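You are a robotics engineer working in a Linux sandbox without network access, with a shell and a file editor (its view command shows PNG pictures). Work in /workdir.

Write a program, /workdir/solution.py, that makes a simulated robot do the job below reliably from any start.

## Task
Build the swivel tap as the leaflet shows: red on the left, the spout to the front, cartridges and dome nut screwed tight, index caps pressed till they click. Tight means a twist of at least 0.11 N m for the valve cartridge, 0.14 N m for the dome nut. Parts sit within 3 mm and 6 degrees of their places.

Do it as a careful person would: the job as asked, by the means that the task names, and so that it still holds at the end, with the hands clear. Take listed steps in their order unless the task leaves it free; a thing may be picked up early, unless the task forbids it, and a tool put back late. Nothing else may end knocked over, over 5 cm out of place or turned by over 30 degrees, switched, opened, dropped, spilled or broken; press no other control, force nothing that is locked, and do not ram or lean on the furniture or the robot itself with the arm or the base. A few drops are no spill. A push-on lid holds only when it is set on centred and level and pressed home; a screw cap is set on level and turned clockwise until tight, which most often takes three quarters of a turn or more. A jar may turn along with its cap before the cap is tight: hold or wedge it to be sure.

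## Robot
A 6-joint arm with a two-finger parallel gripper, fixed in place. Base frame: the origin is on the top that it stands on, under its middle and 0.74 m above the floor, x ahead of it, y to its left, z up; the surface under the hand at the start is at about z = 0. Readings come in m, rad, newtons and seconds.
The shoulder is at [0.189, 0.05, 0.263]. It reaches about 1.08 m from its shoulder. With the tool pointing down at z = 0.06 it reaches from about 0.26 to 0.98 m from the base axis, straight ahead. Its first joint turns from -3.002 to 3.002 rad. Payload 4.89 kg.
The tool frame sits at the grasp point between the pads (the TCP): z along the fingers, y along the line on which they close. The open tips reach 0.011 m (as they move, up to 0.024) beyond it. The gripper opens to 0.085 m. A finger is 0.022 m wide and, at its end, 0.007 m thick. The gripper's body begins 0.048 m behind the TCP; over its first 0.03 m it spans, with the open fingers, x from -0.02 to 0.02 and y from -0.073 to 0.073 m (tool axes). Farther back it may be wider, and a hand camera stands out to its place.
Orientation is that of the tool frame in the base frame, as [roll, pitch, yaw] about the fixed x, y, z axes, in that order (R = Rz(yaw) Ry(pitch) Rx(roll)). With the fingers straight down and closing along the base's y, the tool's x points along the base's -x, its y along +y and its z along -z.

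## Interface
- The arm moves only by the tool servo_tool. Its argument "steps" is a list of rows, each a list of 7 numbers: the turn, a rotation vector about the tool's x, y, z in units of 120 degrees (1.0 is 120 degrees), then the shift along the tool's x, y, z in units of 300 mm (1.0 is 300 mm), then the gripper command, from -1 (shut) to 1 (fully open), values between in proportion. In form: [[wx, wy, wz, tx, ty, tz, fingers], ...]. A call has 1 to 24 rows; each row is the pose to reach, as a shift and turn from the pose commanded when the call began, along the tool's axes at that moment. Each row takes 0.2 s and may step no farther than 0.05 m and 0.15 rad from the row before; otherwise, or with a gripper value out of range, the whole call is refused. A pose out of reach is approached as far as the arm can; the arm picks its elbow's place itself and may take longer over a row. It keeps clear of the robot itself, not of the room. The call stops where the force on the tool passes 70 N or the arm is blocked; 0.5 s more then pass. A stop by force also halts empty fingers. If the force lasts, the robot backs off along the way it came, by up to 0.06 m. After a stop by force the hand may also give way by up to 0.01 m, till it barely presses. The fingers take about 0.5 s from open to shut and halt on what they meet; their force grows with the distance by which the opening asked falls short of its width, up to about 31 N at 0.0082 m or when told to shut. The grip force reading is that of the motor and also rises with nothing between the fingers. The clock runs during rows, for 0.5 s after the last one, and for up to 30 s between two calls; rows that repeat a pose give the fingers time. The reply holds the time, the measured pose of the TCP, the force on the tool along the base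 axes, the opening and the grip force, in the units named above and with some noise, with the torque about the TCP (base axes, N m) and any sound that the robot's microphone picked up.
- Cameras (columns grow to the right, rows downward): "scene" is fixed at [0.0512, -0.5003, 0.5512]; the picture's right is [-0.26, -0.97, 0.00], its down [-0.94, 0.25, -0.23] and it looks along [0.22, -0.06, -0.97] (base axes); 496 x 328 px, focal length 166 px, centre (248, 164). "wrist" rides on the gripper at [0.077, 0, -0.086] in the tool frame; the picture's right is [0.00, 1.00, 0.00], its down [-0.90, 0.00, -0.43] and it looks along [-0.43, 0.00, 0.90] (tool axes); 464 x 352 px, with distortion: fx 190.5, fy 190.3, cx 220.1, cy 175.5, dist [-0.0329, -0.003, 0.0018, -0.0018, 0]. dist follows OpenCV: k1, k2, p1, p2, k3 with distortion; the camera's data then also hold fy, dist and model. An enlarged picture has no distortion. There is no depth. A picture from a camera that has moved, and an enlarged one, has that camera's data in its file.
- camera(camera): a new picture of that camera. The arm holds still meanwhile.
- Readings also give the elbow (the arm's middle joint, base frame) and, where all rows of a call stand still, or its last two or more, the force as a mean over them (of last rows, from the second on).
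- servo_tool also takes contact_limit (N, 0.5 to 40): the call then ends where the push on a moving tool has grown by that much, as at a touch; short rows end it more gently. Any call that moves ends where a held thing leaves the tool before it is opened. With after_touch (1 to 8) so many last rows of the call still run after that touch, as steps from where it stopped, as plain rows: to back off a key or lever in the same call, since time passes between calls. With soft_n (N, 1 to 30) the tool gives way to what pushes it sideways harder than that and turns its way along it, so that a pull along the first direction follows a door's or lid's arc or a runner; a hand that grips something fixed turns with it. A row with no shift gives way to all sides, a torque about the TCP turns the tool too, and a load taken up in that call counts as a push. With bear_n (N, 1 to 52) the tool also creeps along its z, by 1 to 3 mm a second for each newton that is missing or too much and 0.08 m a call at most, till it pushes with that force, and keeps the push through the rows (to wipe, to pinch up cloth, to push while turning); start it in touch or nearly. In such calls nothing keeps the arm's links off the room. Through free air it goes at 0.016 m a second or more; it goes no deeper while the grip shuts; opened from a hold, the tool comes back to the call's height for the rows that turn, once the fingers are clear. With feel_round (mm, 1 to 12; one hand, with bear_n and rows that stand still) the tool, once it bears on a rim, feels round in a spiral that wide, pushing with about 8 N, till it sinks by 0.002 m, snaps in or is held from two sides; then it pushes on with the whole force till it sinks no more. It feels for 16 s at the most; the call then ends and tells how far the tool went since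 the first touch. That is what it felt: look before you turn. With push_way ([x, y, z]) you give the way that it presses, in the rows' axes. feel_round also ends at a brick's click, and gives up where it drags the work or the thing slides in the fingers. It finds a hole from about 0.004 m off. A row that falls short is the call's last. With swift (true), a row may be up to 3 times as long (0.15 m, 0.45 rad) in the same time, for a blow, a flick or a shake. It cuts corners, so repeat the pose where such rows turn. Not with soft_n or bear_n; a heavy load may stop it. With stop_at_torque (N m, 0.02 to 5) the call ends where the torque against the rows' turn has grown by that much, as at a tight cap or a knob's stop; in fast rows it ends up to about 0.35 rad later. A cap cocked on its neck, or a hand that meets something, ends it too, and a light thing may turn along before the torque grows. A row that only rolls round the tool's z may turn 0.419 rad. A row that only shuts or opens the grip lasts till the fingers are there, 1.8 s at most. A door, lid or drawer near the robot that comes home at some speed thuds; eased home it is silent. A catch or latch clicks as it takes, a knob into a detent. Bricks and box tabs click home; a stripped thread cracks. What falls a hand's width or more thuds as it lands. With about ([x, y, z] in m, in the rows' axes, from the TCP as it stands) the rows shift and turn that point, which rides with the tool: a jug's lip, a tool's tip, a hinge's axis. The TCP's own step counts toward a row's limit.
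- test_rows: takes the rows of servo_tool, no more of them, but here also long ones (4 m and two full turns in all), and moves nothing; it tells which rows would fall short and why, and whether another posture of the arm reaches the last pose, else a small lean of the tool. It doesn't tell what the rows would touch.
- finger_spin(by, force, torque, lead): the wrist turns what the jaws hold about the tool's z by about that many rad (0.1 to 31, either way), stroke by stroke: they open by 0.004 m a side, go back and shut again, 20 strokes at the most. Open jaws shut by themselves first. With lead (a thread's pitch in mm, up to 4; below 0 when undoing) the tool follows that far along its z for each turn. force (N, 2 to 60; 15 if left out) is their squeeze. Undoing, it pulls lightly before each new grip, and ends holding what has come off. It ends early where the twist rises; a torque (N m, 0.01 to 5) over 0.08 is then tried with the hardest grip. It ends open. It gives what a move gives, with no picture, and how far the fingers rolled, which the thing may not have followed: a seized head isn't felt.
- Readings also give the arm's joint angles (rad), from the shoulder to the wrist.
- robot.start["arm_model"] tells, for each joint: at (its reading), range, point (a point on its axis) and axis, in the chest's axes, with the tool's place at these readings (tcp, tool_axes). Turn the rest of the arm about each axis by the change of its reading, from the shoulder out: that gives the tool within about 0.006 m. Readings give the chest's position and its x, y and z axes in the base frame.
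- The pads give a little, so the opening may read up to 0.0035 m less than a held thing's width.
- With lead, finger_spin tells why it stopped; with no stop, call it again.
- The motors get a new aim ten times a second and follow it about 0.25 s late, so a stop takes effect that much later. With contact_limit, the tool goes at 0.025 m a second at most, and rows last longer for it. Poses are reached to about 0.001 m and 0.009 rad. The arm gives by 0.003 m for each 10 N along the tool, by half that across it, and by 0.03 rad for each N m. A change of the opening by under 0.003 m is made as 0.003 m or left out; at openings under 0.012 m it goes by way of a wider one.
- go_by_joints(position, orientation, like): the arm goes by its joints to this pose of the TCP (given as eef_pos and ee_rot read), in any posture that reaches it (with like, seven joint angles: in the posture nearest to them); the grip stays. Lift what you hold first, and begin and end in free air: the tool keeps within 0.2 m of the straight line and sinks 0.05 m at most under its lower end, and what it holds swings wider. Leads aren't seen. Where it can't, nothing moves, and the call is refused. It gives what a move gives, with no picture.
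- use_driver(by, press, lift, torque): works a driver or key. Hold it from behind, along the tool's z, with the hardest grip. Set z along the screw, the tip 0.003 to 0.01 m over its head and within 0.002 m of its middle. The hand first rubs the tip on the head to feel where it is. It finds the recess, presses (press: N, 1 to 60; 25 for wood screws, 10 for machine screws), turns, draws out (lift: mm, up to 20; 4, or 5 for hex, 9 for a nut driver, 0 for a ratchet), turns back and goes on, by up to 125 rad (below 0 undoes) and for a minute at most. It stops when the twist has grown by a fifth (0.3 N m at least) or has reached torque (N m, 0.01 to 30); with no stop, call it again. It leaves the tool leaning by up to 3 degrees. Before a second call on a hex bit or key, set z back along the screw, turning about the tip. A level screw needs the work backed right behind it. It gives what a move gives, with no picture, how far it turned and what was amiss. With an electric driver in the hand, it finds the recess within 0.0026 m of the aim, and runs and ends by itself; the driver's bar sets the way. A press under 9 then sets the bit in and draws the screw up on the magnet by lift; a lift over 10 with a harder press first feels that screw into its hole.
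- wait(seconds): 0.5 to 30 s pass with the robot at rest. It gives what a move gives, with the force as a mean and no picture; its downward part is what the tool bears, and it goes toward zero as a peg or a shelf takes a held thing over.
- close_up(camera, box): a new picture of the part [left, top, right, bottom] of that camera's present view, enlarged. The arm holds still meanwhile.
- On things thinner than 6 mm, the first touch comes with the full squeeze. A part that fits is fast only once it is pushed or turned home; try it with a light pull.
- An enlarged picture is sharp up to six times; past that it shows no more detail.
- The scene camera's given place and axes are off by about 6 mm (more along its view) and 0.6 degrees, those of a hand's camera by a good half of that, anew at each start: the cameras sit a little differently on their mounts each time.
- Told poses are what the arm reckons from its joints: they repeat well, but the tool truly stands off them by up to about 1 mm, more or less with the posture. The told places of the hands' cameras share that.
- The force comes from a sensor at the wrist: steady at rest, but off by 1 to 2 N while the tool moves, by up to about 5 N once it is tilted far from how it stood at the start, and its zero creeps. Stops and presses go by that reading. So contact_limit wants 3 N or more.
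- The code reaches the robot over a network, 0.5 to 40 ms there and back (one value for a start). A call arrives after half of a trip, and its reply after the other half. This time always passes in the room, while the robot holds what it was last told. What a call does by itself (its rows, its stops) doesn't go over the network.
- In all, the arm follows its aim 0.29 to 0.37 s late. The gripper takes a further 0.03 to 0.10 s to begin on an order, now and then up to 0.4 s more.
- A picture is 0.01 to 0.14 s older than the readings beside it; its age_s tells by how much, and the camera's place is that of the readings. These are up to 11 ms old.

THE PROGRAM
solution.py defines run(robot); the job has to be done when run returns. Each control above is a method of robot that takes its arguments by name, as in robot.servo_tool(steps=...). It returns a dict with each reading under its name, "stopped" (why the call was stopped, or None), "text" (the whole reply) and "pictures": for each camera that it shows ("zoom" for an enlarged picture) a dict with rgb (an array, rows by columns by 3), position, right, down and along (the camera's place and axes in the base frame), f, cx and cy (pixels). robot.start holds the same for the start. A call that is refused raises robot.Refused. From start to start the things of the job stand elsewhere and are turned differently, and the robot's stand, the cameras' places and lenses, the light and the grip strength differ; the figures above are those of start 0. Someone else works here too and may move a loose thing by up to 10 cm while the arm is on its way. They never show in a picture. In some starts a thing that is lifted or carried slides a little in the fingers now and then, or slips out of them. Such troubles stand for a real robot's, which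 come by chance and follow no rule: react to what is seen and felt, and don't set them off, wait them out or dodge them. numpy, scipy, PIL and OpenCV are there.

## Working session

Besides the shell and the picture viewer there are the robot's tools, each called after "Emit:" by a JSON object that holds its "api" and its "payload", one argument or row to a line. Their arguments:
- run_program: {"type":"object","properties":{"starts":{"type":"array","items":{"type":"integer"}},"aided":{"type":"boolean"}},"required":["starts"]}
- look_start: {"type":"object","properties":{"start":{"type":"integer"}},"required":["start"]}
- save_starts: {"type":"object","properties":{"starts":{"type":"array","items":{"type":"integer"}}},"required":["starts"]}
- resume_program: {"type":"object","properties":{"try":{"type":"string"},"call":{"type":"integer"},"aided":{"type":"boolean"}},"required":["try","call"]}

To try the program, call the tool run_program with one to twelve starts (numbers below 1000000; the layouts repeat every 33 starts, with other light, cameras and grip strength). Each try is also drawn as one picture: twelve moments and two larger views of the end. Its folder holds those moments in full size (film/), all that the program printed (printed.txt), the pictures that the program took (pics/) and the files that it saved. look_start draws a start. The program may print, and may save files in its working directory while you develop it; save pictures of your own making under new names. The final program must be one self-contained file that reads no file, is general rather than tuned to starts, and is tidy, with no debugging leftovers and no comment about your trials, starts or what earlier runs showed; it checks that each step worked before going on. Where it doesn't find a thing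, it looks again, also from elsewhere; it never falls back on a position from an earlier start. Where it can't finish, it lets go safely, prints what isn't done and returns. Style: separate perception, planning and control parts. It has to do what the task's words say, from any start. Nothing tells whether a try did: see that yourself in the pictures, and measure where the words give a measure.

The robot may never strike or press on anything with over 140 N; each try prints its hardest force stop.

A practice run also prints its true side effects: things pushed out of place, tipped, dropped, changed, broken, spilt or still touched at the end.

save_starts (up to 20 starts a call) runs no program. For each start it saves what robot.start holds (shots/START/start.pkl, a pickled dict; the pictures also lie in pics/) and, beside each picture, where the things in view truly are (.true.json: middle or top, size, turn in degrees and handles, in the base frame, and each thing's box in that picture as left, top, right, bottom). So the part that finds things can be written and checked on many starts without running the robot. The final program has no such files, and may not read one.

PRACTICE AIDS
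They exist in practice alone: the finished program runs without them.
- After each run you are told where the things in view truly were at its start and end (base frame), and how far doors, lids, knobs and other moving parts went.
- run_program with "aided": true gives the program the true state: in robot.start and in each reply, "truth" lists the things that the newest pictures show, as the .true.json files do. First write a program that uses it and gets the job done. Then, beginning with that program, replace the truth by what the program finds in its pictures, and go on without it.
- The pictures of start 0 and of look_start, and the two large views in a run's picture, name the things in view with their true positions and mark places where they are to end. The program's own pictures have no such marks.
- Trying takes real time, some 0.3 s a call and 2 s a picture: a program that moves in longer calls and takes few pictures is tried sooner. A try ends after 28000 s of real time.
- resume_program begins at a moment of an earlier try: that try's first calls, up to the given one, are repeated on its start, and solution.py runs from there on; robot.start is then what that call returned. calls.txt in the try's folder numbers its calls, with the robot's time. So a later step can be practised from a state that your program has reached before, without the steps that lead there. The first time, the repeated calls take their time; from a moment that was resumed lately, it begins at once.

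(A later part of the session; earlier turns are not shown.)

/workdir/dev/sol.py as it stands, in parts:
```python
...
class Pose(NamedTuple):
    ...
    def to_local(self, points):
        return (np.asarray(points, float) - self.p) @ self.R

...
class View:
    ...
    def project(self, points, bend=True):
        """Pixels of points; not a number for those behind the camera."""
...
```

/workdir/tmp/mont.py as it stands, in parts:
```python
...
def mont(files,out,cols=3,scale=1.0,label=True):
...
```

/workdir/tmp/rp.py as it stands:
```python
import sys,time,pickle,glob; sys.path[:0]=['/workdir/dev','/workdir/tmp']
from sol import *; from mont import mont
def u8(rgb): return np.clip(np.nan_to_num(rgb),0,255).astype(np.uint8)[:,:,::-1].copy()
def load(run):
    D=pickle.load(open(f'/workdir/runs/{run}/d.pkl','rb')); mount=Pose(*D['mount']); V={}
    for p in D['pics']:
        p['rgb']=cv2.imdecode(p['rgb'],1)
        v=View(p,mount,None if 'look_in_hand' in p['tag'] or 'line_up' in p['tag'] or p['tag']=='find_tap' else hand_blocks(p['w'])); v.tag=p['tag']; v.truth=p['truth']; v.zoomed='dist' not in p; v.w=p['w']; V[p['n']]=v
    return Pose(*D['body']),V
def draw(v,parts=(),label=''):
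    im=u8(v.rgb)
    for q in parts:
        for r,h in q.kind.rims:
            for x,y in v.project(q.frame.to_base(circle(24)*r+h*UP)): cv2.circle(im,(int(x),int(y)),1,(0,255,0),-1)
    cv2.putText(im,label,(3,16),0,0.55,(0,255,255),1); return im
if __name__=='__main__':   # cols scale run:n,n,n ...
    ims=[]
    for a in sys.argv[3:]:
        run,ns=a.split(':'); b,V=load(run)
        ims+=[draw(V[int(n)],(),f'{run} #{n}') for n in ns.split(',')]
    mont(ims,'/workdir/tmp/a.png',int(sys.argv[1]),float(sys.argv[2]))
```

```bash
cd /workdir; grep -v '^      #' runs/021_start10/log.txt | awk '/build blue cap/{f=1} f' | cut -c1-200 | head -50; awk '/build blue cap/{f=1} f' runs/021_start10/log.txt | grep refused | head -20
```

```text
  build blue cap blue
    make_room <blue cap [218.0, -526.1, 123.0] lean 0.0 yaw 180.0 s 1.00>
    fetch blue cap
      pick <blue cap [288.8, -555.6, 0.0] lean 0.0 yaw 0.0 s 0.53>
        grasp <blue cap [288.8, -555.6, 0.0] lean 0.0 yaw 0.0 s 0.53>
          !! go there is no way to get there
        !! grasp there is no way to get there
      !! pick there is no way to get there
    !! fetch there is no way to get there
    recover <blue cap [218.0, -526.1, 123.0] lean 0.0 yaw 180.0 s 1.00>
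      let_go
      survey
        go #703  -> <opt 0.09 [51.6, -515.6, 324.0] > 0.0s
        go #706  -> <opt 0.78 [68.3, -324.7, 282.4] > 0.0s
        go #709  -> <opt 0.45 [288.3, -273.2, 307.9] > 0.0s
        go #712  -> <opt 0.10 [288.2, -517.9, 324.0] > 0.0s
        go #715  -> <opt 0.14 [232.5, -785.7, 324.0] > 0.0s
        go #718  -> <opt 0.09 [6.0, -770.2, 324.0] > 0.0s
        <blue cap [288.9, -555.8, 0.0] lean 0.0 yaw 0.0 s 0.41>
    make_room <blue cap [218.0, -526.1, 123.0] lean 0.0 yaw 180.0 s 1.00>
    fetch blue cap
      pick <blue cap [288.9, -555.8, 0.0] lean 0.0 yaw 0.0 s 0.41>
        grasp <blue cap [288.9, -555.8, 0.0] lean 0.0 yaw 0.0 s 0.41>
          !! go there is no way to get there
        !! grasp there is no way to get there
      !! pick there is no way to get there
    !! fetch there is no way to get there
    recover <blue cap [218.0, -526.1, 123.0] lean 0.0 yaw 180.0 s 1.00>
      let_go
      survey
        go #722  -> <opt 0.12 [77.7, -491.0, 324.0] > 0.0s
        go #725  -> <opt 0.63 [170.9, -289.9, 307.9] > 0.0s
        go #728  -> <opt 0.10 [359.9, -238.7, 324.0] > 0.0s
        go #731  -> <opt 0.12 [343.2, -536.6, 324.0] > 0.0s
        go #734  -> <opt 0.13 [295.4, -774.5, 324.0] > 0.0s
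        go #737  -> <opt 0.09 [77.6, -757.8, 324.0] > 0.0s
        <blue cap [288.7, -555.8, 0.0] lean 0.0 yaw 0.0 s 0.56>
    make_room <blue cap [218.0, -526.1, 123.0] lean 0.0 yaw 180.0 s 1.00>
    fetch blue cap
      pick <blue cap [288.7, -555.8, 0.0] lean 0.0 yaw 0.0 s 0.56>
        grasp <blue cap [288.7, -555.8, 0.0] lean 0.0 yaw 0.0 s 0.56>
          !! go there is no way to get there
        !! grasp there is no way to get there
      !! pick there is no way to get there
    !! fetch there is no way to get there
    recover <blue cap [218.0, -526.1, 123.0] lean 0.0 yaw 180.0 s 1.00>
      let_go
      survey
        go #745  -> <opt 0.16 [45.4, -442.8, 324.0] > 0.1s
        go #750  -> <opt 0.79 [101.2, -281.9, 282.4] > 0.0s
      #740 refused row 16, 17, 18, 19, 20, 21, 22, 23, 24 (row 16: the arm would meet the robot's body; short by 0.045 m and 0.01
      #741 refused row 17, 18, 19, 20, 21, 22, 23, 24 (row 17: the arm would meet the robot's body; short by 0.021 m and 0.035 ra
      #742 refused row 16, 17, 18, 19, 20, 21, 22, 23, 24 (row 16: the arm would meet the robot's body; short by 0.019 m and 0.01
      #743 refused row 18, 19, 20, 21, 22, 23, 24 (row 18: the arm would meet the robot's body; short by 0.031 m and 0.035 rad; n
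      #747 refused row 10, 11, 12, 13, 14, 15, 16, 17, 18, 19, 20, 21, 22, 23, 24 (row 10: the arm would meet the robot's body; s
      #748 refused row 17, 18, 19, 20, 21, 22, 23, 24 (row 17: the arm would meet the robot's body; short by 0.02 m and 0.035 rad
```

```bash
cd /workdir; grep -n 'blue cap' runs/021_start10/log.txt | head -8 | cut -c1-200; grep -n 'blue cap' runs/020_start10/log.txt | head -3| cut -c1-200;  grep -v '^      #' runs/021_start8/log.txt | awk '/build red cap/{f=1} f' | cut -c1-190 | head -90
```

```text
55:        <blue cap [288.3, -555.9, 0.0] lean 0.0 yaw 0.0 s 0.48>
327:        <blue cap [288.8, -555.6, 0.0] lean 0.0 yaw 0.0 s 0.53>
854:  build blue cap blue
855:    make_room <blue cap [218.0, -526.1, 123.0] lean 0.0 yaw 180.0 s 1.00>
856:    fetch blue cap
857:      pick <blue cap [288.8, -555.6, 0.0] lean 0.0 yaw 0.0 s 0.53>
858:        grasp <blue cap [288.8, -555.6, 0.0] lean 0.0 yaw 0.0 s 0.53>
863:    recover <blue cap [218.0, -526.1, 123.0] lean 0.0 yaw 180.0 s 1.00>
55:        <blue cap [288.2, -555.6, 0.0] lean 0.0 yaw 0.0 s 0.51>
324:        <blue cap [288.6, -555.6, 0.0] lean 0.0 yaw 0.0 s 0.64>
436:        <blue cap [288.8, -555.9, 0.0] lean 0.0 yaw 0.0 s 0.58>
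  build red cap red
    make_room <red cap [473.7, -81.7, 123.0] lean 0.0 yaw -90.1 s 1.00>
    fetch red cap
      pick <blue cap [524.8, 43.2, 0.0] lean 0.0 yaw 0.0 s 1.00>
        grasp <blue cap [524.8, 43.2, 0.0] lean 0.0 yaw 0.0 s 1.00>
          go #485  -> <opt 0.00 [524.8, 43.2, 119.1] <grip fit 33.0 tilt 0>> 0.0s
          look_closely #487 <blue cap [524.8, 43.2, 0.0] lean 0.0 yaw 0.0 s 1.00>   -> <blue cap [525.2, 42.2, 0.0] lean 0.0 yaw 0.0 s 0.86> 0.1s
          truth index cap [0.526, 0.042, 0.006] 19.0 0
      set_down
        go #503  -> <opt 0.00 [474.8, 43.3, 121.1] > 0.2s
      pick <blue cap [474.8, 43.3, 0.0] lean 0.0 yaw 0.0 s 1.00>
        grasp <blue cap [474.8, 43.3, 0.0] lean 0.0 yaw 0.0 s 1.00>
          go #509  -> <opt 0.00 [474.8, 43.3, 119.1] <grip fit 33.0 tilt 0>> 0.0s
          look_closely #511 <blue cap [474.8, 43.3, 0.0] lean 0.0 yaw 0.0 s 1.00>   -> <blue cap [475.0, 43.5, 0.0] lean 0.0 yaw 0.0 s 0.83> 0.1s
          truth index cap [0.475, 0.043, 0.006] 19.0 0
      set_down
        go #523  -> <opt 0.00 [424.8, 43.4, 121.1] > 0.2s
      pick <blue cap [424.8, 43.4, 0.0] lean 0.0 yaw 0.0 s 1.00>
        grasp <blue cap [424.8, 43.4, 0.0] lean 0.0 yaw 0.0 s 1.00>
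          go #529  -> <opt 0.00 [424.8, 43.4, 119.1] <grip fit 33.0 tilt 0>> 0.0s
          look_closely #531 <blue cap [424.8, 43.4, 0.0] lean 0.0 yaw 0.0 s 1.00>   -> <blue cap [424.9, 43.6, 0.0] lean 0.0 yaw 0.0 s 0.86> 0.1s
          truth index cap [0.426, 0.044, 0.006] 20.0 0
      set_down
        go #540  -> <opt 0.00 [474.8, 43.3, 121.1] > 0.2s
      pick <blue cap [474.8, 43.3, 0.0] lean 0.0 yaw 0.0 s 1.00>
        grasp <blue cap [474.8, 43.3, 0.0] lean 0.0 yaw 0.0 s 1.00>
          go #546  -> <opt 0.00 [474.8, 43.3, 119.1] <grip fit 33.0 tilt 0>> 0.0s
          look_closely #548 <blue cap [474.8, 43.3, 0.0] lean 0.0 yaw 0.0 s 1.00>   -> <blue cap [475.0, 43.3, 0.0] lean 0.0 yaw 0.0 s 0.85> 0.1s
          truth index cap [0.476, 0.043, 0.006] 20.0 0
      set_down
        go #560  -> <opt 0.00 [424.8, 43.4, 121.1] > 0.2s
      pick <blue cap [424.8, 43.4, 0.0] lean 0.0 yaw 0.0 s 1.00>
        grasp <blue cap [424.8, 43.4, 0.0] lean 0.0 yaw 0.0 s 1.00>
          go #566  -> <opt 0.00 [424.8, 43.4, 119.1] <grip fit 33.0 tilt 0>> 0.0s
          look_closely #568 <blue cap [424.8, 43.4, 0.0] lean 0.0 yaw 0.0 s 1.00>   -> <blue cap [425.0, 43.4, 0.0] lean 0.0 yaw 0.0 s 0.83> 0.1s
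          truth index cap [0.426, 0.044, 0.006] 20.0 0
      set_down
        go #583  -> <opt 0.00 [424.9, 93.4, 121.1] > 0.2s
    !! fetch no good grip on it was found
    recover <red cap [473.7, -81.7, 123.0] lean 0.0 yaw -90.1 s 1.00>
      let_go
      survey
        go #591  -> <opt 0.16 [608.6, -263.8, 324.0] > 0.0s
        go #594  -> <opt 0.16 [298.4, -276.7, 324.0] > 0.0s
        go #597  -> <opt 0.57 [372.8, -11.3, 307.9] > 0.0s
        go #600  -> <opt 0.10 [615.3, 5.0, 324.0] > 0.0s
        go #603  -> <opt 0.13 [853.2, 52.3, 324.0] > 0.0s
        go #606  -> <opt 0.10 [853.0, -167.7, 324.0] > 0.0s
        <blue cap [425.9, 93.6, 0.0] lean 0.0 yaw 0.0 s 0.81>
        <red cap [602.0, -8.1, 0.0] lean 0.0 yaw 0.0 s 0.52>
    make_room <red cap [473.7, -81.7, 123.0] lean 0.0 yaw -90.1 s 1.00>
    fetch red cap
      pick <blue cap [425.9, 93.6, 0.0] lean 0.0 yaw 0.0 s 0.81>
        grasp <blue cap [425.9, 93.6, 0.0] lean 0.0 yaw 0.0 s 0.81>
          go #609  -> <opt 0.00 [425.9, 93.6, 119.1] <grip fit 33.0 tilt 0>> 0.0s
          look_closely #611 <blue cap [425.9, 93.6, 0.0] lean 0.0 yaw 0.0 s 0.81>   -> <blue cap [426.2, 93.2, 0.0] lean 0.0 yaw 0.0 s 0.85> 0.1s
          truth index cap [0.426, 0.094, 0.006] 20.0 0
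      set_down
        go #627  -> <opt 0.00 [474.9, 93.3, 121.1] > 0.2s
      pick <blue cap [474.9, 93.3, -0.0] lean 0.0 yaw -0.0 s 1.00>
        grasp <blue cap [474.9, 93.3, -0.0] lean 0.0 yaw -0.0 s 1.00>
          go #633  -> <opt 0.00 [474.9, 93.3, 119.1] <grip fit 33.0 tilt 0>> 0.0s
          look_closely #635 <blue cap [474.9, 93.3, -0.0] lean 0.0 yaw -0.0 s 1.00>   -> <blue cap [474.1, 93.0, -0.0] lean 0.0 yaw -0.0 s 0.82> 0.1s
          truth index cap [0.475, 0.093, 0.006] 20.0 0
      set_down
        go #651  -> <opt 0.00 [424.9, 93.4, 121.1] > 0.2s
      pick <blue cap [424.9, 93.4, -0.0] lean 0.0 yaw -0.0 s 1.00>
        grasp <blue cap [424.9, 93.4, -0.0] lean 0.0 yaw -0.0 s 1.00>
          go #657  -> <opt 0.00 [424.9, 93.4, 119.1] <grip fit 33.0 tilt 0>> 0.0s
          look_closely #659 <blue cap [424.9, 93.4, -0.0] lean 0.0 yaw -0.0 s 1.00>   -> <blue cap [425.3, 92.9, -0.0] lean 0.0 yaw -0.0 s 0.84> 0.1s
          truth index cap [0.426, 0.093, 0.006] 20.0 0
      set_down
        go #671  -> <opt 0.01 [424.8, 43.4, 121.1] > 0.3s
      pick <blue cap [424.8, 43.4, -0.0] lean 0.0 yaw -30.0 s 1.00>
        grasp <blue cap [424.8, 43.4, -0.0] lean 0.0 yaw -30.0 s 1.00>
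          go #677  -> <opt 0.00 [424.8, 43.4, 119.1] <grip fit 33.0 tilt 0>> 0.0s
          look_closely #679 <blue cap [424.8, 43.4, -0.0] lean 0.0 yaw -30.0 s 1.00>   -> <blue cap [425.1, 43.5, -0.0] lean 0.0 yaw -30.0 s 0.85> 0.1s
          truth index cap [0.425, 0.044, 0.006] -9.0 0
      set_down
        go #691  -> <opt 0.02 [474.8, 43.3, 121.1] > 0.3s
      pick <blue cap [474.8, 43.3, -0.0] lean 0.0 yaw -60.0 s 1.00>
        grasp <blue cap [474.8, 43.3, -0.0] lean 0.0 yaw -60.0 s 1.00>
          go #697  -> <opt 0.00 [474.8, 43.3, 119.1] <grip fit 33.0 tilt 0>> 0.0s
          look_closely #699 <blue cap [474.8, 43.3, -0.0] lean 0.0 yaw -60.0 s 1.00>   -> <blue cap [474.6, 43.3, -0.0] lean 0.0 yaw -60.0 s 0.83> 0.1s
          truth index cap [0.475, 0.043, 0.006] -39.0 0
      set_down
        go #707  -> <opt 0.00 [524.8, 43.2, 121.1] > 0.3s
    !! fetch no good grip on it was found
    recover <red cap [473.7, -81.7, 123.0] lean 0.0 yaw -90.1 s 1.00>
      let_go
```

View /workdir/runs/021_start10/film.png

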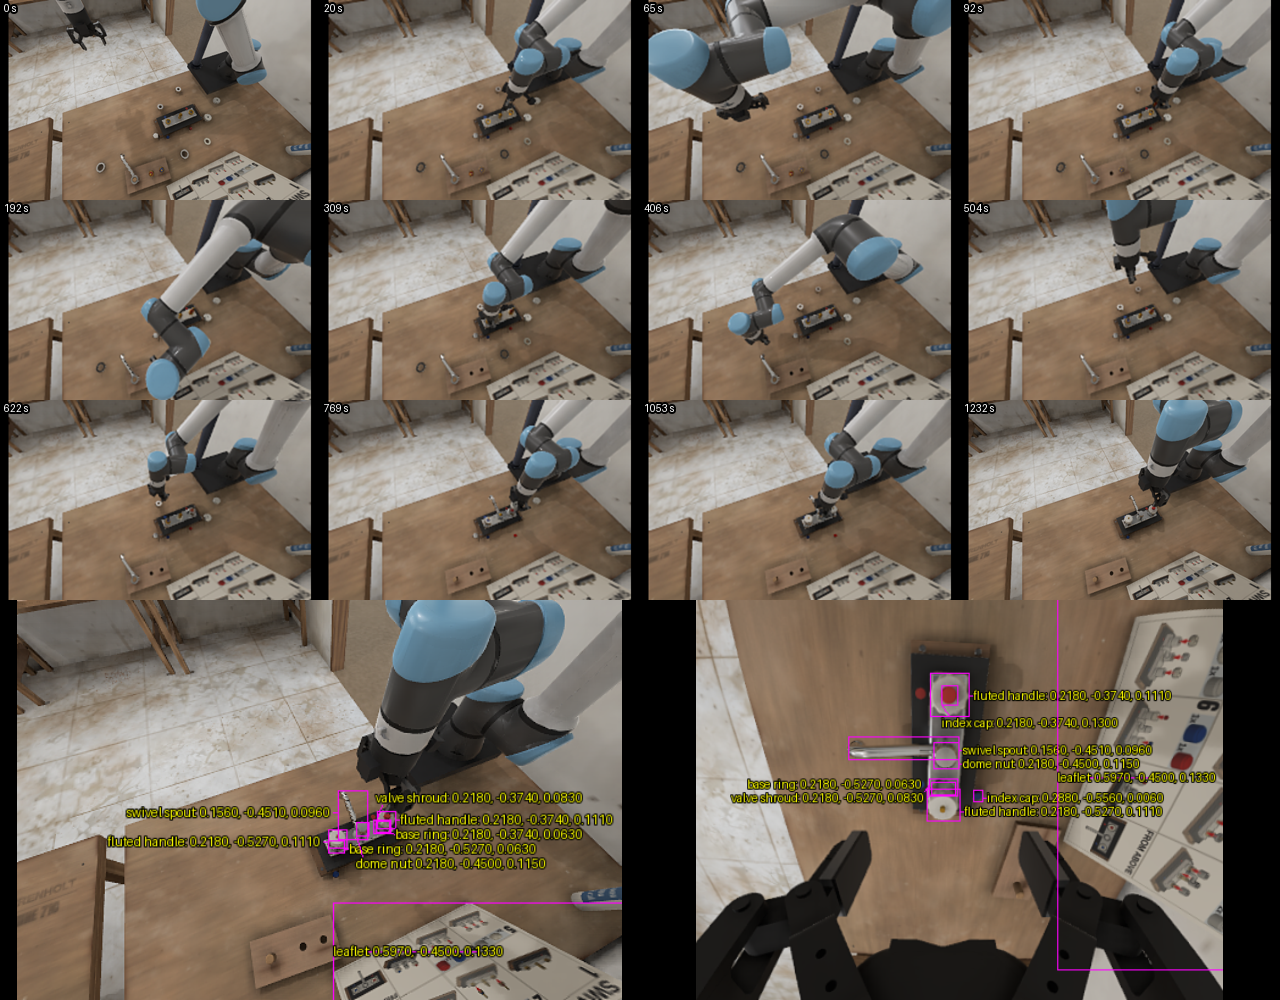

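```bash
cd /workdir/tmp; cat > t37.py <<'E'
from rp import *
ims=[]
for run,p in (('021_start10',(0.2885,-0.5557,0.006)),('021_start8',(0.603,-0.008,0.006))):
    b,V=load(run); p=np.array(p); print(run,b.to_local(p)*1e3)
    c=[]
    for n,v in V.items():
        if not v.zoomed: continue
        px=v.project(p)
        if np.isfinite(px).all() and 20<px[0]<v.rgb.shape[1]-20 and 20<px[1]<v.rgb.shape[0]-20:
            d=np.linalg.norm(p-v.camera.p); eye=b.to_local(v.camera.p)
            c.append((v.focal[0]/d,n,eye))
    c.sort(key=lambda x:-x[0])
    print([(int(a),n,(e*1e3).astype(int).tolist()) for a,n,e in c[:14]])
    for a,n,e in c[:6]:
        v=V[n]; px=v.project(p); h=int(0.05*a)
        im=u8(v.rgb); im=cv2.copyMakeBorder(im,400,400,400,400,0)[int(px[1])+400-h:int(px[1])+400+h,int(px[0])+400-h:int(px[0])+400+h]
        im=cv2.resize(im,(400,400),interpolation=cv2.INTER_CUBIC); cv2.putText(im,f'{run[4:]} #{n} {(e*1e3).astype(int)}',(3,16),0,0.5,(0,255,255),1); ims.append(im)
mont(ims,'a.png',4,0.85)
E
python3 t37.py
```

```text
021_start10 [105.5942806  70.4642887   6.       ]
[(2936, 199, [2, 0, 258]), (2740, 515, [1, 1, 257]), (2558, 542, [-75, 1, 258]), (2343, 664, [-75, 10, 257]), (2277, 639, [1, 0, 257]), (2077, 117, [1, 0, 197]), (2018, 684, [-151, 0, 265]), (1910, 227, [-75, 1, 212]), (1697, 220, [-76, 1, 264]), (1656, 652, [-75, 0, 266]), (1656, 189, [1, 0, 263]), (1632, 536, [-73, 0, 292]), (1600, 506, [0, 0, 273]), (1523, 630, [0, 0, 264])]
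021_start8 [53.24771772 73.86602148  6.        ]
[(1599, 19, [-52, 38, 353]), (1520, 126, [-145, 39, 268]), (1504, 10, [26, -96, 353]), (1496, 67, [-145, 40, 282]), (1479, 216, [-145, 39, 278]), (1410, 344, [-145, 40, 269]), (1287, 13, [-60, -102, 272]), (1228, 16, [-25, -50, 273]), (979, 330, [2, -70, 389]), (976, 483, [-2, -71, 389]), (869, 7, [-7, -7, 417]), (767, 893, [31, 88, 427]), (763, 601, [1, 70, 427]), (763, 41, [-1, 110, 427])]
```

View /workdir/tmp/a.png

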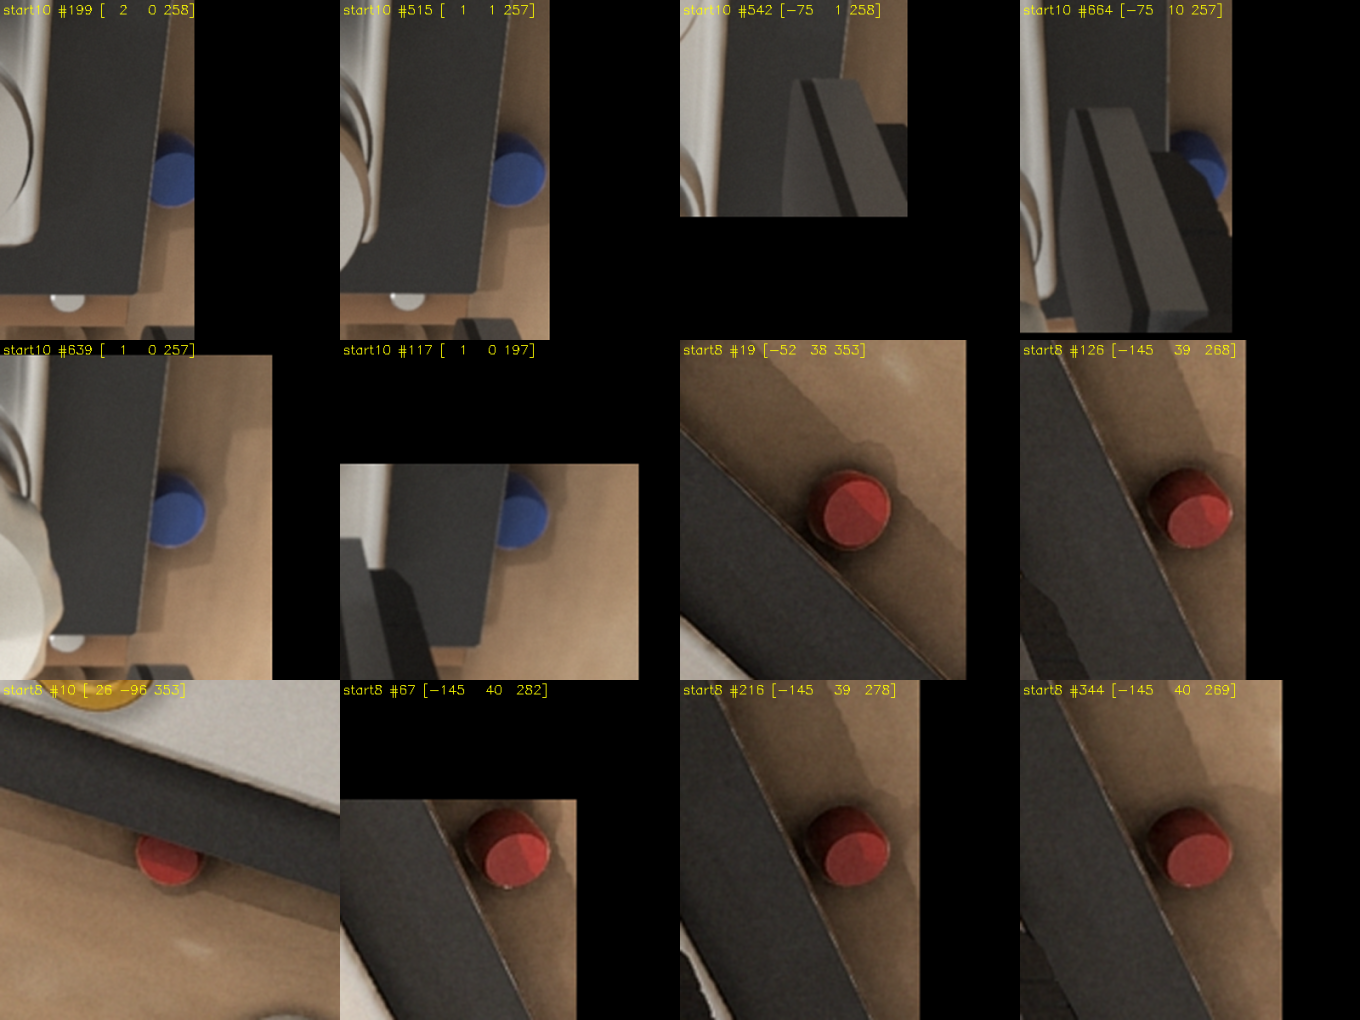

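```bash
cd /workdir; for a in 14:420 15:148 17:185; do s=${a%:*}; n=${a#*:}; echo "== $s"; sed -n "$((n-13)),$((n))p" runs/021_start$s/log.txt | cut -c1-170; sed -n "$((n+1)),$((n+60))p" runs/021_start$s/log.txt | grep '^        <' | grep 'handle\|base ring'; done; echo; sed -n '96,150p' runs/021_start7/log.txt | cut -c1-170
```

```text
== 14
      #311 598s servo_ 8  [500.9, -344.7, 121.0] F [0.3, 0.1, -0.6] w 32.7 0.1 
    fetch handle
      pick <handle [784.3, -319.4, 0.0] lean 0.0 yaw 0.0 s 0.46>
        grasp <handle [784.3, -319.4, 0.0] lean 0.0 yaw 0.0 s 0.46>
      #313 602s servo_ 12  [784.5, -319.5, 116.8] F [-0.2, 0.5, 0.1] w 32.7 0.1 
          go #313  -> <opt 0.00 [784.3, -319.4, 116.8] <grip fit 59.0 tilt 0>> 0.0s
      #314 602s servo_ 1  [784.5, -319.5, 116.7] F [-0.1, 0.7, 0.1] w 58.9 0.1 
          look_closely #315 <handle [784.3, -319.4, 0.0] lean 0.0 yaw 0.0 s 0.46>   -> <handle [783.9, -318.6, 0.0] lean 0.0 yaw 0.0 s 0.81> 0.1s
          truth fluted handle [0.784, -0.317, 0.012] 125.0 0
      #316 604s servo_ 2  [783.6, -318.6, 116.6] F [-0.4, 0.4, 0.3] w 58.9 0.1 
      #317 607s servo_ 11 {'contact_limit': 6} [783.7, -318.7, 35.4] F [-0.2, 0.2, 0.7] w 58.9 0.2 
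      #318 609s servo_ 4 {'contact_limit': 6} [783.5, -318.8, 25.8] F [-0.3, 0.3, 0.3] w 58.9 0.1 
      #319 610s servo_ 1  [783.5, -318.8, 25.8] F [-0.6, 0.4, 0.3] w 0.0 28.5 
        !! grasp the fingers did not close on the handle as they should
        <handle [869.5, -289.3, 0.0] lean 0.0 yaw 0.0 s 0.50>
== 15
          truth base ring [0.533, -0.472, 0.005] -61.0 0
      #118 312s servo_ 2  [534.2, -473.7, 116.3] F [0.4, -0.1, 1.1] w 61.2 0.0 
      #119 313s servo_ 2  [534.2, -473.7, 116.3] F [0.3, 0.1, 0.9] w 61.2 0.1 
      #120 314s servo_ 2  [534.3, -473.7, 116.3] F [0.4, 0.0, 0.6] w 61.2 0.2 
      #121 315s servo_ 2  [535.4, -472.8, 116.3] F [0.1, -0.2, 0.8] w 61.2 0.1 
      #122 316s servo_ 2  [534.0, -473.6, 117.2] F [0.5, -0.2, 0.2] w 61.2 0.1 
      #123 320s servo_ 11 {'contact_limit': 6} [534.3, -473.8, 33.5] F [0.4, -0.1, 0.7] w 61.2 0.0 
      #124 321s servo_ 2  [534.4, -472.6, 32.6] F [0.7, -0.2, 1.1] w 61.2 0.0 
      #125 322s servo_ 2  [534.3, -473.8, 33.2] F [0.8, -0.2, 0.7] w 61.2 0.1 
      #126 323s servo_ 2  [534.3, -473.7, 33.2] F [0.5, 0.0, 0.5] w 61.2 0.0 
      #127 324s servo_ 2  [534.2, -472.6, 32.2] F [0.8, -0.3, 0.5] w 61.2 0.0 
      #128 326s servo_ 4 {'contact_limit': 6} [534.3, -472.5, 22.5] F [0.5, -0.1, 1.0] w 61.2 0.1 
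      #129 328s servo_ 1  [534.5, -473.0, 23.8] F [0.0, 0.7, 3.1] w 0.0 28.9 
        !! grasp the fingers did not close on the base ring as they should
        <base ring [579.3, -524.0, 0.0] lean 0.0 yaw 0.0 s 0.74>
        <base ring [419.0, -388.5, 0.0] lean 0.0 yaw 0.0 s 0.73>
        <handle [406.4, -634.1, 0.0] lean 0.0 yaw 0.0 s 0.68>
        <handle [549.7, -772.9, 0.0] lean 0.0 yaw 0.0 s 0.55>
== 17
          truth base ring [0.684, -0.272, 0.005] -24.0 0
      #144 370s servo_ 2  [684.3, -271.1, 116.8] F [0.2, -0.2, 0.4] w 61.6 0.1 
      #145 371s servo_ 2  [683.1, -271.6, 115.9] F [0.2, -0.4, 0.4] w 61.6 0.2 
      #146 372s servo_ 2  [683.1, -271.5, 115.9] F [0.0, -0.3, 0.3] w 61.6 0.1 
      #147 373s servo_ 2  [684.0, -271.7, 116.6] F [0.0, -0.3, 0.5] w 61.6 0.1 
      #148 374s servo_ 2  [684.0, -271.7, 116.6] F [-0.1, -0.3, 0.4] w 61.6 0.0 
      #149 378s servo_ 11 {'contact_limit': 6} [684.3, -271.6, 32.7] F [-0.1, -0.1, 0.4] w 61.6 0.0 
      #150 379s servo_ 2  [684.3, -271.6, 32.7] F [0.0, -0.2, 0.4] w 61.6 0.1 
      #151 380s servo_ 2  [682.6, -271.6, 33.5] F [-0.1, -0.2, 0.6] w 61.6 0.1 
      #152 382s servo_ 2  [683.7, -270.5, 32.6] F [0.0, -0.4, 0.6] w 61.6 0.1 
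      #153 383s servo_ 2  [683.6, -272.2, 33.4] F [0.1, -0.2, 0.3] w 61.6 0.1 
      #154 384s servo_ 4 {'contact_limit': 6} [683.7, -272.4, 22.9] F [-0.2, -0.3, 0.2] w 61.6 0.1 
      #155 386s servo_ 1  [683.8, -272.6, 24.6] F [0.2, 0.2, 4.1] w 0.0 26.6 
        !! grasp the fingers did not close on the base ring as they should
        <base ring [783.4, -264.6, 0.0] lean 0.0 yaw 0.0 s 0.86>
        <handle [719.7, -369.5, 0.0] lean 0.0 yaw 0.0 s 0.63>
        <handle [830.4, -319.7, 0.0] lean 0.0 yaw 0.0 s 0.62>

      #89 202s servo_ 2  [348.1, -336.2, 118.6] F [0.5, 0.3, 0.6] w 36.1 0.0 
      #90 203s servo_ 2  [348.4, -335.4, 118.6] F [1.0, 0.5, 0.2] w 36.1 0.1 
      #91 204s servo_ 2  [348.4, -335.4, 118.6] F [0.7, 0.5, -0.1] w 36.1 0.1 
      #92 205s servo_ 2  [347.3, -335.2, 119.6] F [0.8, 1.0, -0.2] w 36.1 0.0 
      #93 206s servo_ 2  [347.8, -335.9, 118.8] F [1.0, 1.0, 0.3] w 36.1 0.0 
      #94 210s servo_ 8 {'contact_limit': 6} [348.1, -335.8, 55.1] F [0.0, 1.1, 0.3] w 36.1 0.0 
      #95 211s servo_ 4 {'contact_limit': 6} [348.0, -336.0, 44.5] F [1.7, 0.3, 0.0] w 36.1 0.0 
      #96 212s servo_ 1  [348.0, -335.9, 44.6] F [1.0, 0.8, 0.4] w 24.7 44.1 
      #97 215s servo_ 5 {'contact_limit': 15} [348.2, -335.7, 84.5] F [0.3, 0.2, -0.3] w 8.0 43.9 
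      #98 216s servo_ 5  [348.0, -335.6, 119.4] F [0.5, -0.6, -0.4] w 8.0 44.0 
      !! pick the blue cartridge has slipped in the fingers
    !! fetch the blue cartridge has slipped in the fingers
    recover <blue cartridge [525.0, -168.4, 62.0] lean 0.0 yaw 90.1 s 1.00>
      let_go
      #99 222s servo_ 15 {'contact_limit': 20} [347.9, -336.4, 235.6] F [-0.1, 0.8, -0.7] w 8.0 44.0 
        set_down
      #101 224s servo_ 8  [451.0, -293.7, 178.8] F [-0.1, 0.9, -0.2] w 8.0 43.1 
          go #101  -> <opt 0.01 [451.1, -293.5, 178.9] > 0.2s
      #102 228s servo_ 10 {'contact_limit': 5} [451.1, -293.4, 104.0] F [0.0, 0.3, -0.3] w 8.0 43.5 
      #103 232s servo_ 24 {'contact_limit': 4} [451.0, -293.5, 73.7] F [0.8, 0.0, 0.6] w 8.0 43.6 stopped in row 18: the force on the tool changed by as much as was asked
      #104 233s servo_ 1  [451.0, -293.5, 73.6] F [0.6, 0.3, 0.3] w 35.7 0.0 
      #105 236s servo_ 8  [451.1, -293.9, 178.9] F [0.4, 0.5, -0.1] w 35.7 0.1 
      #106 237s servo_ 1  [451.1, -293.9, 178.8] F [0.4, 0.6, -0.2] w 43.7 0.0 
      #107 238s servo_ 4  [450.9, -293.9, 200.3] F [0.0, -0.1, 0.5] w 43.7 0.1 
      survey
      #109 242s servo_ 12  [662.5, -141.7, 323.9] F [-0.1, 1.2, -0.1] w 43.7 0.0 
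        go #109  -> <opt 0.11 [662.5, -140.9, 324.0] > 0.0s
      #112 246s servo_ 17  [884.6, -130.5, 323.5] F [0.0, 1.0, -0.7] w 43.7 0.0 
        go #112  -> <opt 0.13 [884.9, -130.4, 324.0] > 0.0s
      #115 249s servo_ 12  [866.9, -305.0, 323.8] F [0.6, 1.0, -0.1] w 43.7 0.1 
        go #115  -> <opt 0.33 [866.3, -304.9, 324.0] > 0.0s
      #118 252s servo_ 12  [568.5, -322.4, 322.9] F [0.4, 0.0, 0.0] w 43.7 0.1 
        go #118  -> <opt 0.14 [568.5, -321.9, 324.0] > 0.0s
      #121 256s servo_ 12  [275.3, -337.9, 323.6] F [-0.3, 0.0, -0.6] w 43.7 0.0 
        go #121  -> <opt 0.14 [275.0, -337.8, 324.0] > 0.0s
      #124 261s servo_ 24  [392.4, -103.1, 324.1] F [1.0, -0.1, 0.8] w 43.7 0.1 
      #125 262s servo_ 2  [392.4, -103.2, 324.1] F [0.9, -0.1, 0.9] w 43.7 0.0 
        go #125  -> <opt 0.44 [392.4, -102.3, 324.0] > 0.0s
        <shroud [450.6, 39.5, 0.0] lean 0.0 yaw 0.0 s 0.90>
        <spout [214.2, -325.3, 18.0] lean 0.0 yaw 105.5 s 0.86>
        <base ring [729.1, -298.8, 0.0] lean 0.0 yaw 0.0 s 0.83>
        <shroud [482.9, -374.7, 0.0] lean 0.0 yaw 0.0 s 0.80>
        <bearing ring [825.4, -28.2, 0.0] lean 0.0 yaw 0.0 s 0.72>
        <base ring [609.3, -51.4, 0.0] lean 0.0 yaw 0.0 s 0.69>
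        <handle [683.4, 31.3, 0.0] lean 0.0 yaw 0.0 s 0.68>
        <red cap [570.3, -301.0, 0.0] lean 0.0 yaw 0.0 s 0.65>
        <blue cap [603.3, -252.8, 0.0] lean 0.0 yaw 0.0 s 0.63>
        <handle [916.3, -234.5, 0.0] lean 0.0 yaw 0.0 s 0.62>
        <dome nut [388.9, -149.9, 0.0] lean 0.0 yaw 0.0 s 0.55>
        <blue cartridge [451.3, -293.2, 0.0] lean 0.0 yaw 0.0 s 0.35>
    make_room <blue cartridge [525.0, -168.4, 62.0] lean 0.0 yaw 90.1 s 1.00>
    fetch blue cartridge
      pick <blue cartridge [451.3, -293.2, 0.0] lean 0.0 yaw 0.0 s 0.35>
        grasp <blue cartridge [451.3, -293.2, 0.0] lean 0.0 yaw 0.0 s 0.35>
      #128 281s servo_ 12  [450.5, -294.2, 119.0] F [0.7, 0.7, 0.3] w 43.7 0.0 
```

```bash
cd /workdir; awk '/build spout/{f=1} /build handle/{f=0} f' runs/021_start8/log.txt | grep -v 'servo_ [12] ' | cut -c1-190 | head -60; sed -n '600,625p' runs/021_start7/log.txt | cut -c1-230
```

```text
  build spout middle
    make_room <spout [549.7, -81.8, 67.0] lean 0.0 yaw -90.1 s 1.00>
    fetch spout
      pick <spout [1032.6, -1.0, 18.0] lean 90.0 yaw -175.0 s 0.82>
        grasp <spout [1032.6, -1.0, 18.0] lean 90.0 yaw -175.0 s 0.82>
      #249 538s servo_ 24  [961.4, -54.8, 221.2] F [-1.3, -0.5, -0.9] w 52.5 0.1 
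          go #250  -> <opt 0.50 [962.2, -56.3, 220.8] > 0.0s
          lying <spout [1033.7, 0.2, 18.0] lean 90.0 yaw -174.5 s 0.84> centre [975.5, -36.0, 13.7] [([0.973, -0.037, 0.015], 36.0, 92)]
      #253 546s servo_ 13  [964.8, -41.3, 118.0] F [-2.8, -3.8, 0.5] w 52.5 0.1 
          go #253  -> <opt 8.72 [964.8, -41.9, 117.8] <grip shift 33.0 tilt 70>> 0.0s
      #260 556s servo_ 11 {'contact_limit': 6} [964.1, -41.9, 35.6] F [-3.2, -3.7, 1.1] w 33.3 0.1 
      #262 558s servo_ 4 {'contact_limit': 6} [965.2, -42.4, 24.8] F [-2.7, -3.0, 1.1] w 33.3 0.0 
      #264 561s servo_ 5 {'contact_limit': 15} [965.1, -41.7, 64.6] F [-3.1, -3.3, -1.7] w 18.1 32.6 
      #265 563s servo_ 6  [965.3, -42.1, 118.3] F [-3.3, -3.6, -1.5] w 18.1 32.8 
      set_down
      #267 566s servo_ 10  [805.3, -174.0, 120.1] F [-2.5, -3.1, -0.7] w 18.1 32.7 
        go #267  -> <opt 0.01 [805.7, -174.3, 119.8] > 0.2s
      #268 570s servo_ 10 {'contact_limit': 5} [805.7, -173.4, 45.4] F [-2.6, -3.5, -0.6] w 18.1 33.0 
      #269 573s servo_ 24 {'contact_limit': 4} [805.8, -173.3, 24.3] F [-2.3, -3.5, 1.0] w 18.1 32.9 stopped in row 13: the force on the tool changed by as much as was asked; the commanded p
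      #271 576s servo_ 8  [805.6, -173.7, 120.3] F [-3.2, -3.2, 0.1] w 33.3 0.1 
      pick <spout [874.6, -132.2, 18.0] lean 90.0 yaw -174.5 s 1.00>
        grasp <spout [874.6, -132.2, 18.0] lean 90.0 yaw -174.5 s 1.00>
      #273 579s servo_ 13  [804.0, -188.1, 221.0] F [-0.6, -1.2, -0.5] w 33.3 0.1 
          go #273  -> <opt 0.01 [804.4, -187.6, 220.8] > 0.0s
          lying <spout [874.0, -131.0, 18.0] lean 90.0 yaw -174.5 s 0.86> centre [815.9, -167.2, 13.7] [([0.814, -0.169, 0.015], 9.0, 90)]
      #276 588s servo_ 24  [846.3, -184.0, 163.4] F [-1.3, -1.5, 0.3] w 33.3 0.1 
      #277 592s servo_ 19  [878.0, -181.6, 121.5] F [-1.6, -1.8, 0.8] w 33.3 0.1 
          go #277  -> <opt 3.69 [878.0, -182.1, 121.9] <grip stand 50.0 tilt 55>> 0.0s
      #284 602s servo_ 11 {'contact_limit': 6} [877.6, -182.1, 41.6] F [-1.5, -2.1, 1.0] w 50.0 0.0 
      #286 605s servo_ 4 {'contact_limit': 6} [877.7, -182.1, 31.0] F [-1.5, -1.8, 1.4] w 50.0 0.1 
      #288 608s servo_ 5 {'contact_limit': 15} [878.6, -182.6, 71.6] F [-1.1, -1.9, -1.3] w 35.9 32.8 
      #289 610s servo_ 6  [878.5, -182.1, 122.1] F [-0.8, -2.1, -1.3] w 35.9 33.0 
      set_down
      #291 615s servo_ 24  [842.0, -169.0, 148.6] F [2.6, 0.6, -1.7] w 35.9 32.7 
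        go #291  -> <opt 0.02 [842.0, -169.0, 148.3] > 0.2s
      #292 619s servo_ 10 {'contact_limit': 5} [842.5, -169.8, 73.5] F [3.4, 1.0, -1.6] w 35.9 33.1 
      #293 622s servo_ 24 {'contact_limit': 4} [842.3, -169.5, 52.5] F [3.2, 0.7, 0.1] w 35.9 32.7 stopped in row 13: the force on the tool changed by as much as was asked; the commanded pos
      #295 625s servo_ 8  [842.3, -169.6, 148.1] F [2.5, 0.8, -0.4] w 50.3 0.1 
      pick <spout [849.5, -182.2, 2.7] lean 8.5 yaw 180.0 s 1.00>
        grasp <spout [849.5, -182.2, 2.7] lean 8.5 yaw 180.0 s 1.00>
      #297 629s servo_ 14  [841.5, -182.1, 121.5] F [-0.4, -0.3, 0.2] w 50.3 0.1 
          go #297  -> <opt 0.01 [841.8, -182.2, 121.5] <grip fit 50.0 tilt 0>> 0.0s
          look_closely #299 <spout [849.5, -182.2, 2.7] lean 8.5 yaw 180.0 s 1.00>   -> <spout [849.6, -183.0, 2.7] lean 8.5 yaw 180.0 s 0.87> 0.2s
          truth swivel spout [0.784, -0.181, 0.025] -91.0 8
      #305 638s servo_ 8 {'contact_limit': 6} [842.3, -182.7, 64.2] F [-0.1, -0.8, -0.1] w 50.3 0.0 
      #310 643s servo_ 4 {'contact_limit': 6} [841.1, -182.8, 54.2] F [-0.8, -0.8, -0.1] w 50.3 0.1 
      #312 646s servo_ 5 {'contact_limit': 15} [841.6, -183.2, 94.0] F [-0.7, -0.3, -2.0] w 35.9 32.9 
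      #313 648s servo_ 5  [841.9, -183.2, 120.8] F [-0.8, -0.1, -2.3] w 35.9 32.2 
    set_on <spout [549.7, -81.8, 67.0] lean 0.0 yaw -90.1 s 1.00>
      #315 654s servo_ 24  [709.6, -137.7, 202.4] F [0.2, -0.4, -2.0] w 35.9 33.1 
      #316 659s servo_ 24  [549.4, -81.8, 204.4] F [0.4, -0.6, -2.5] w 35.9 32.3 
      go #317  -> <opt 0.88 [549.7, -81.8, 204.0] > 0.0s
      line_up <spout [549.7, -81.8, 67.0] lean 0.0 yaw -90.1 s 1.00>
          held #318 <spout [549.5, -81.5, 152.4] lean 0.3 yaw -90.0 s 1.00> -> <spout [549.6, -81.4, 150.9] lean 0.3 yaw -90.0 s 0.93> moved [0.1, -0.1, 1.5] 
      #319 662s servo_ 6 {'contact_limit': 6} [549.9, -81.6, 173.1] F [0.0, -0.4, -1.3] w 35.9 32.8 
      #324 670s servo_ 19 {'contact_limit': 6} [549.9, -82.2, 120.7] F [-0.2, -0.7, 0.2] w 35.9 32.6 stopped in row 19: the force on the tool changed by as much as was asked; the commanded p
    fasten <spout [549.7, -81.8, 67.0] lean 0.0 yaw -90.1 s 1.00>
      #326 673s servo_ 6  [549.9, -82.2, 170.3] F [-0.1, 0.1, -0.9] w 46.2 0.1 
    check_seat <spout [549.7, -81.8, 67.0] lean 0.0 yaw -90.1 s 1.00>
      look_closely #327 <spout [549.7, -81.8, 67.0] lean 0.0 yaw -90.1 s 1.00>   -> <spout [549.9, -82.6, 67.0] lean 0.0 yaw -90.1 s 0.84> 0.0s
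      #451 1004s servo_ 1  [570.0, -301.5, 26.1] F [1.4, 1.1, 1.1] w 18.6 43.9 
      #452 1006s servo_ 5 {'contact_limit': 15} [570.0, -301.4, 66.1] F [1.0, 0.4, 0.2] w 18.6 44.0 
      #453 1008s servo_ 6  [569.3, -301.1, 118.2] F [1.1, 0.9, 0.4] w 18.6 43.6 
    set_on <red cap [677.0, -168.2, 123.0] lean 0.0 yaw 90.1 s 1.00>
      #455 1011s servo_ 9  [677.1, -168.1, 178.7] F [0.8, 0.9, -0.1] w 18.6 43.7 
      go #455  -> <opt 0.02 [677.0, -168.2, 178.1] > 0.0s
      line_up <red cap [677.0, -168.2, 123.0] lean 0.0 yaw 90.1 s 1.00>
          held #456 <red cap [677.2, -168.0, 152.6] lean 0.2 yaw 0.0 s 1.00> -> <red cap [676.7, -167.8, 151.8] lean 0.2 yaw 0.0 s 0.94> moved [0.5, 0.0, 0.8] 
      #457 1012s servo_ 3 {'contact_limit': 6} [677.1, -167.9, 162.9] F [1.4, 1.3, 0.2] w 18.6 44.0 
      #458 1013s servo_ 2  [677.2, -169.2, 162.7] F [1.4, 0.8, 0.8] w 18.6 44.1 
      #459 1014s servo_ 2  [676.9, -168.1, 162.9] F [1.4, 0.9, 0.1] w 18.6 43.8 
      #460 1016s servo_ 2  [677.7, -168.6, 162.7] F [1.0, 0.6, 0.0] w 18.6 44.0 
      #461 1017s servo_ 2  [677.7, -168.5, 162.8] F [1.0, 0.6, 0.0] w 18.6 43.8 
      #462 1018s servo_ 5 {'contact_limit': 6} [677.9, -168.8, 157.1] F [0.2, 1.3, 1.8] w 18.6 43.8 stopped in row 5: the force on the tool changed by as much as was asked; the commanded pose now lies on the row's line, as far alo
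          held #463 <red cap [677.5, -168.5, 130.2] lean 0.2 yaw 0.0 s 1.00> -> <red cap [677.3, -168.8, 130.6] lean 0.3 yaw 0.0 s 0.94> moved [0.0, -0.4, -0.3] 
      #464 1020s servo_ 3 {'contact_limit': 14} [677.9, -168.8, 157.1] F [0.3, 1.5, 1.8] w 18.6 43.9 stopped in row 3: the force on the tool changed by as much as was asked; the commanded pose now lies on the row's line, as far al
          held #465 <red cap [677.3, -168.8, 130.6] lean 0.3 yaw 0.0 s 1.00> -> <red cap [677.3, -168.8, 130.5] lean 0.3 yaw 0.0 s 0.94> moved [-0.0, -0.0, 0.1] 
      #466 1024s servo_ 3 {'bear_n': 10, 'feel_round': 4} [677.1, -168.2, 150.0] F [1.3, 1.2, 1.3] w 18.6 43.5 the tool went since the first touch: [-0.0009, 0.0005, -0.0071] heard: snap stopped in row 3: it sank and bears again, 
      #467 1025s servo_ 1 {'contact_limit': 12} [677.1, -168.2, 150.0] F [0.3, 1.0, 3.1] w 18.6 43.3 
    fasten <red cap [677.0, -168.2, 123.0] lean 0.0 yaw 90.1 s 1.00>
      #468 1026s servo_ 1  [677.0, -168.2, 148.9] F [0.5, 0.6, 0.9] w 28.9 0.1 
      #469 1028s servo_ 5  [677.0, -168.2, 179.0] F [1.4, 1.4, -1.0] w 28.9 0.1 
      press_home <red cap [677.0, -168.2, 123.0] lean 0.0 yaw 90.1 s 1.00>
      #470 1029s servo_ 1  [677.1, -168.2, 179.0] F [1.6, 1.2, -1.0] w 0.0 34.8 
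      #471 1030s servo_ 2  [676.8, -168.4, 167.9] F [1.8, 1.0, -0.4] w 0.0 35.5 
      #472 1033s servo_ 14 {'contact_limit': 20} [677.0, -168.3, 161.2] F [1.0, 1.2, 2.1] w 0.0 33.6 stopped in row 10: the force on the tool changed by as much as was asked; the commanded pose now lies on the row's line, as far a
```

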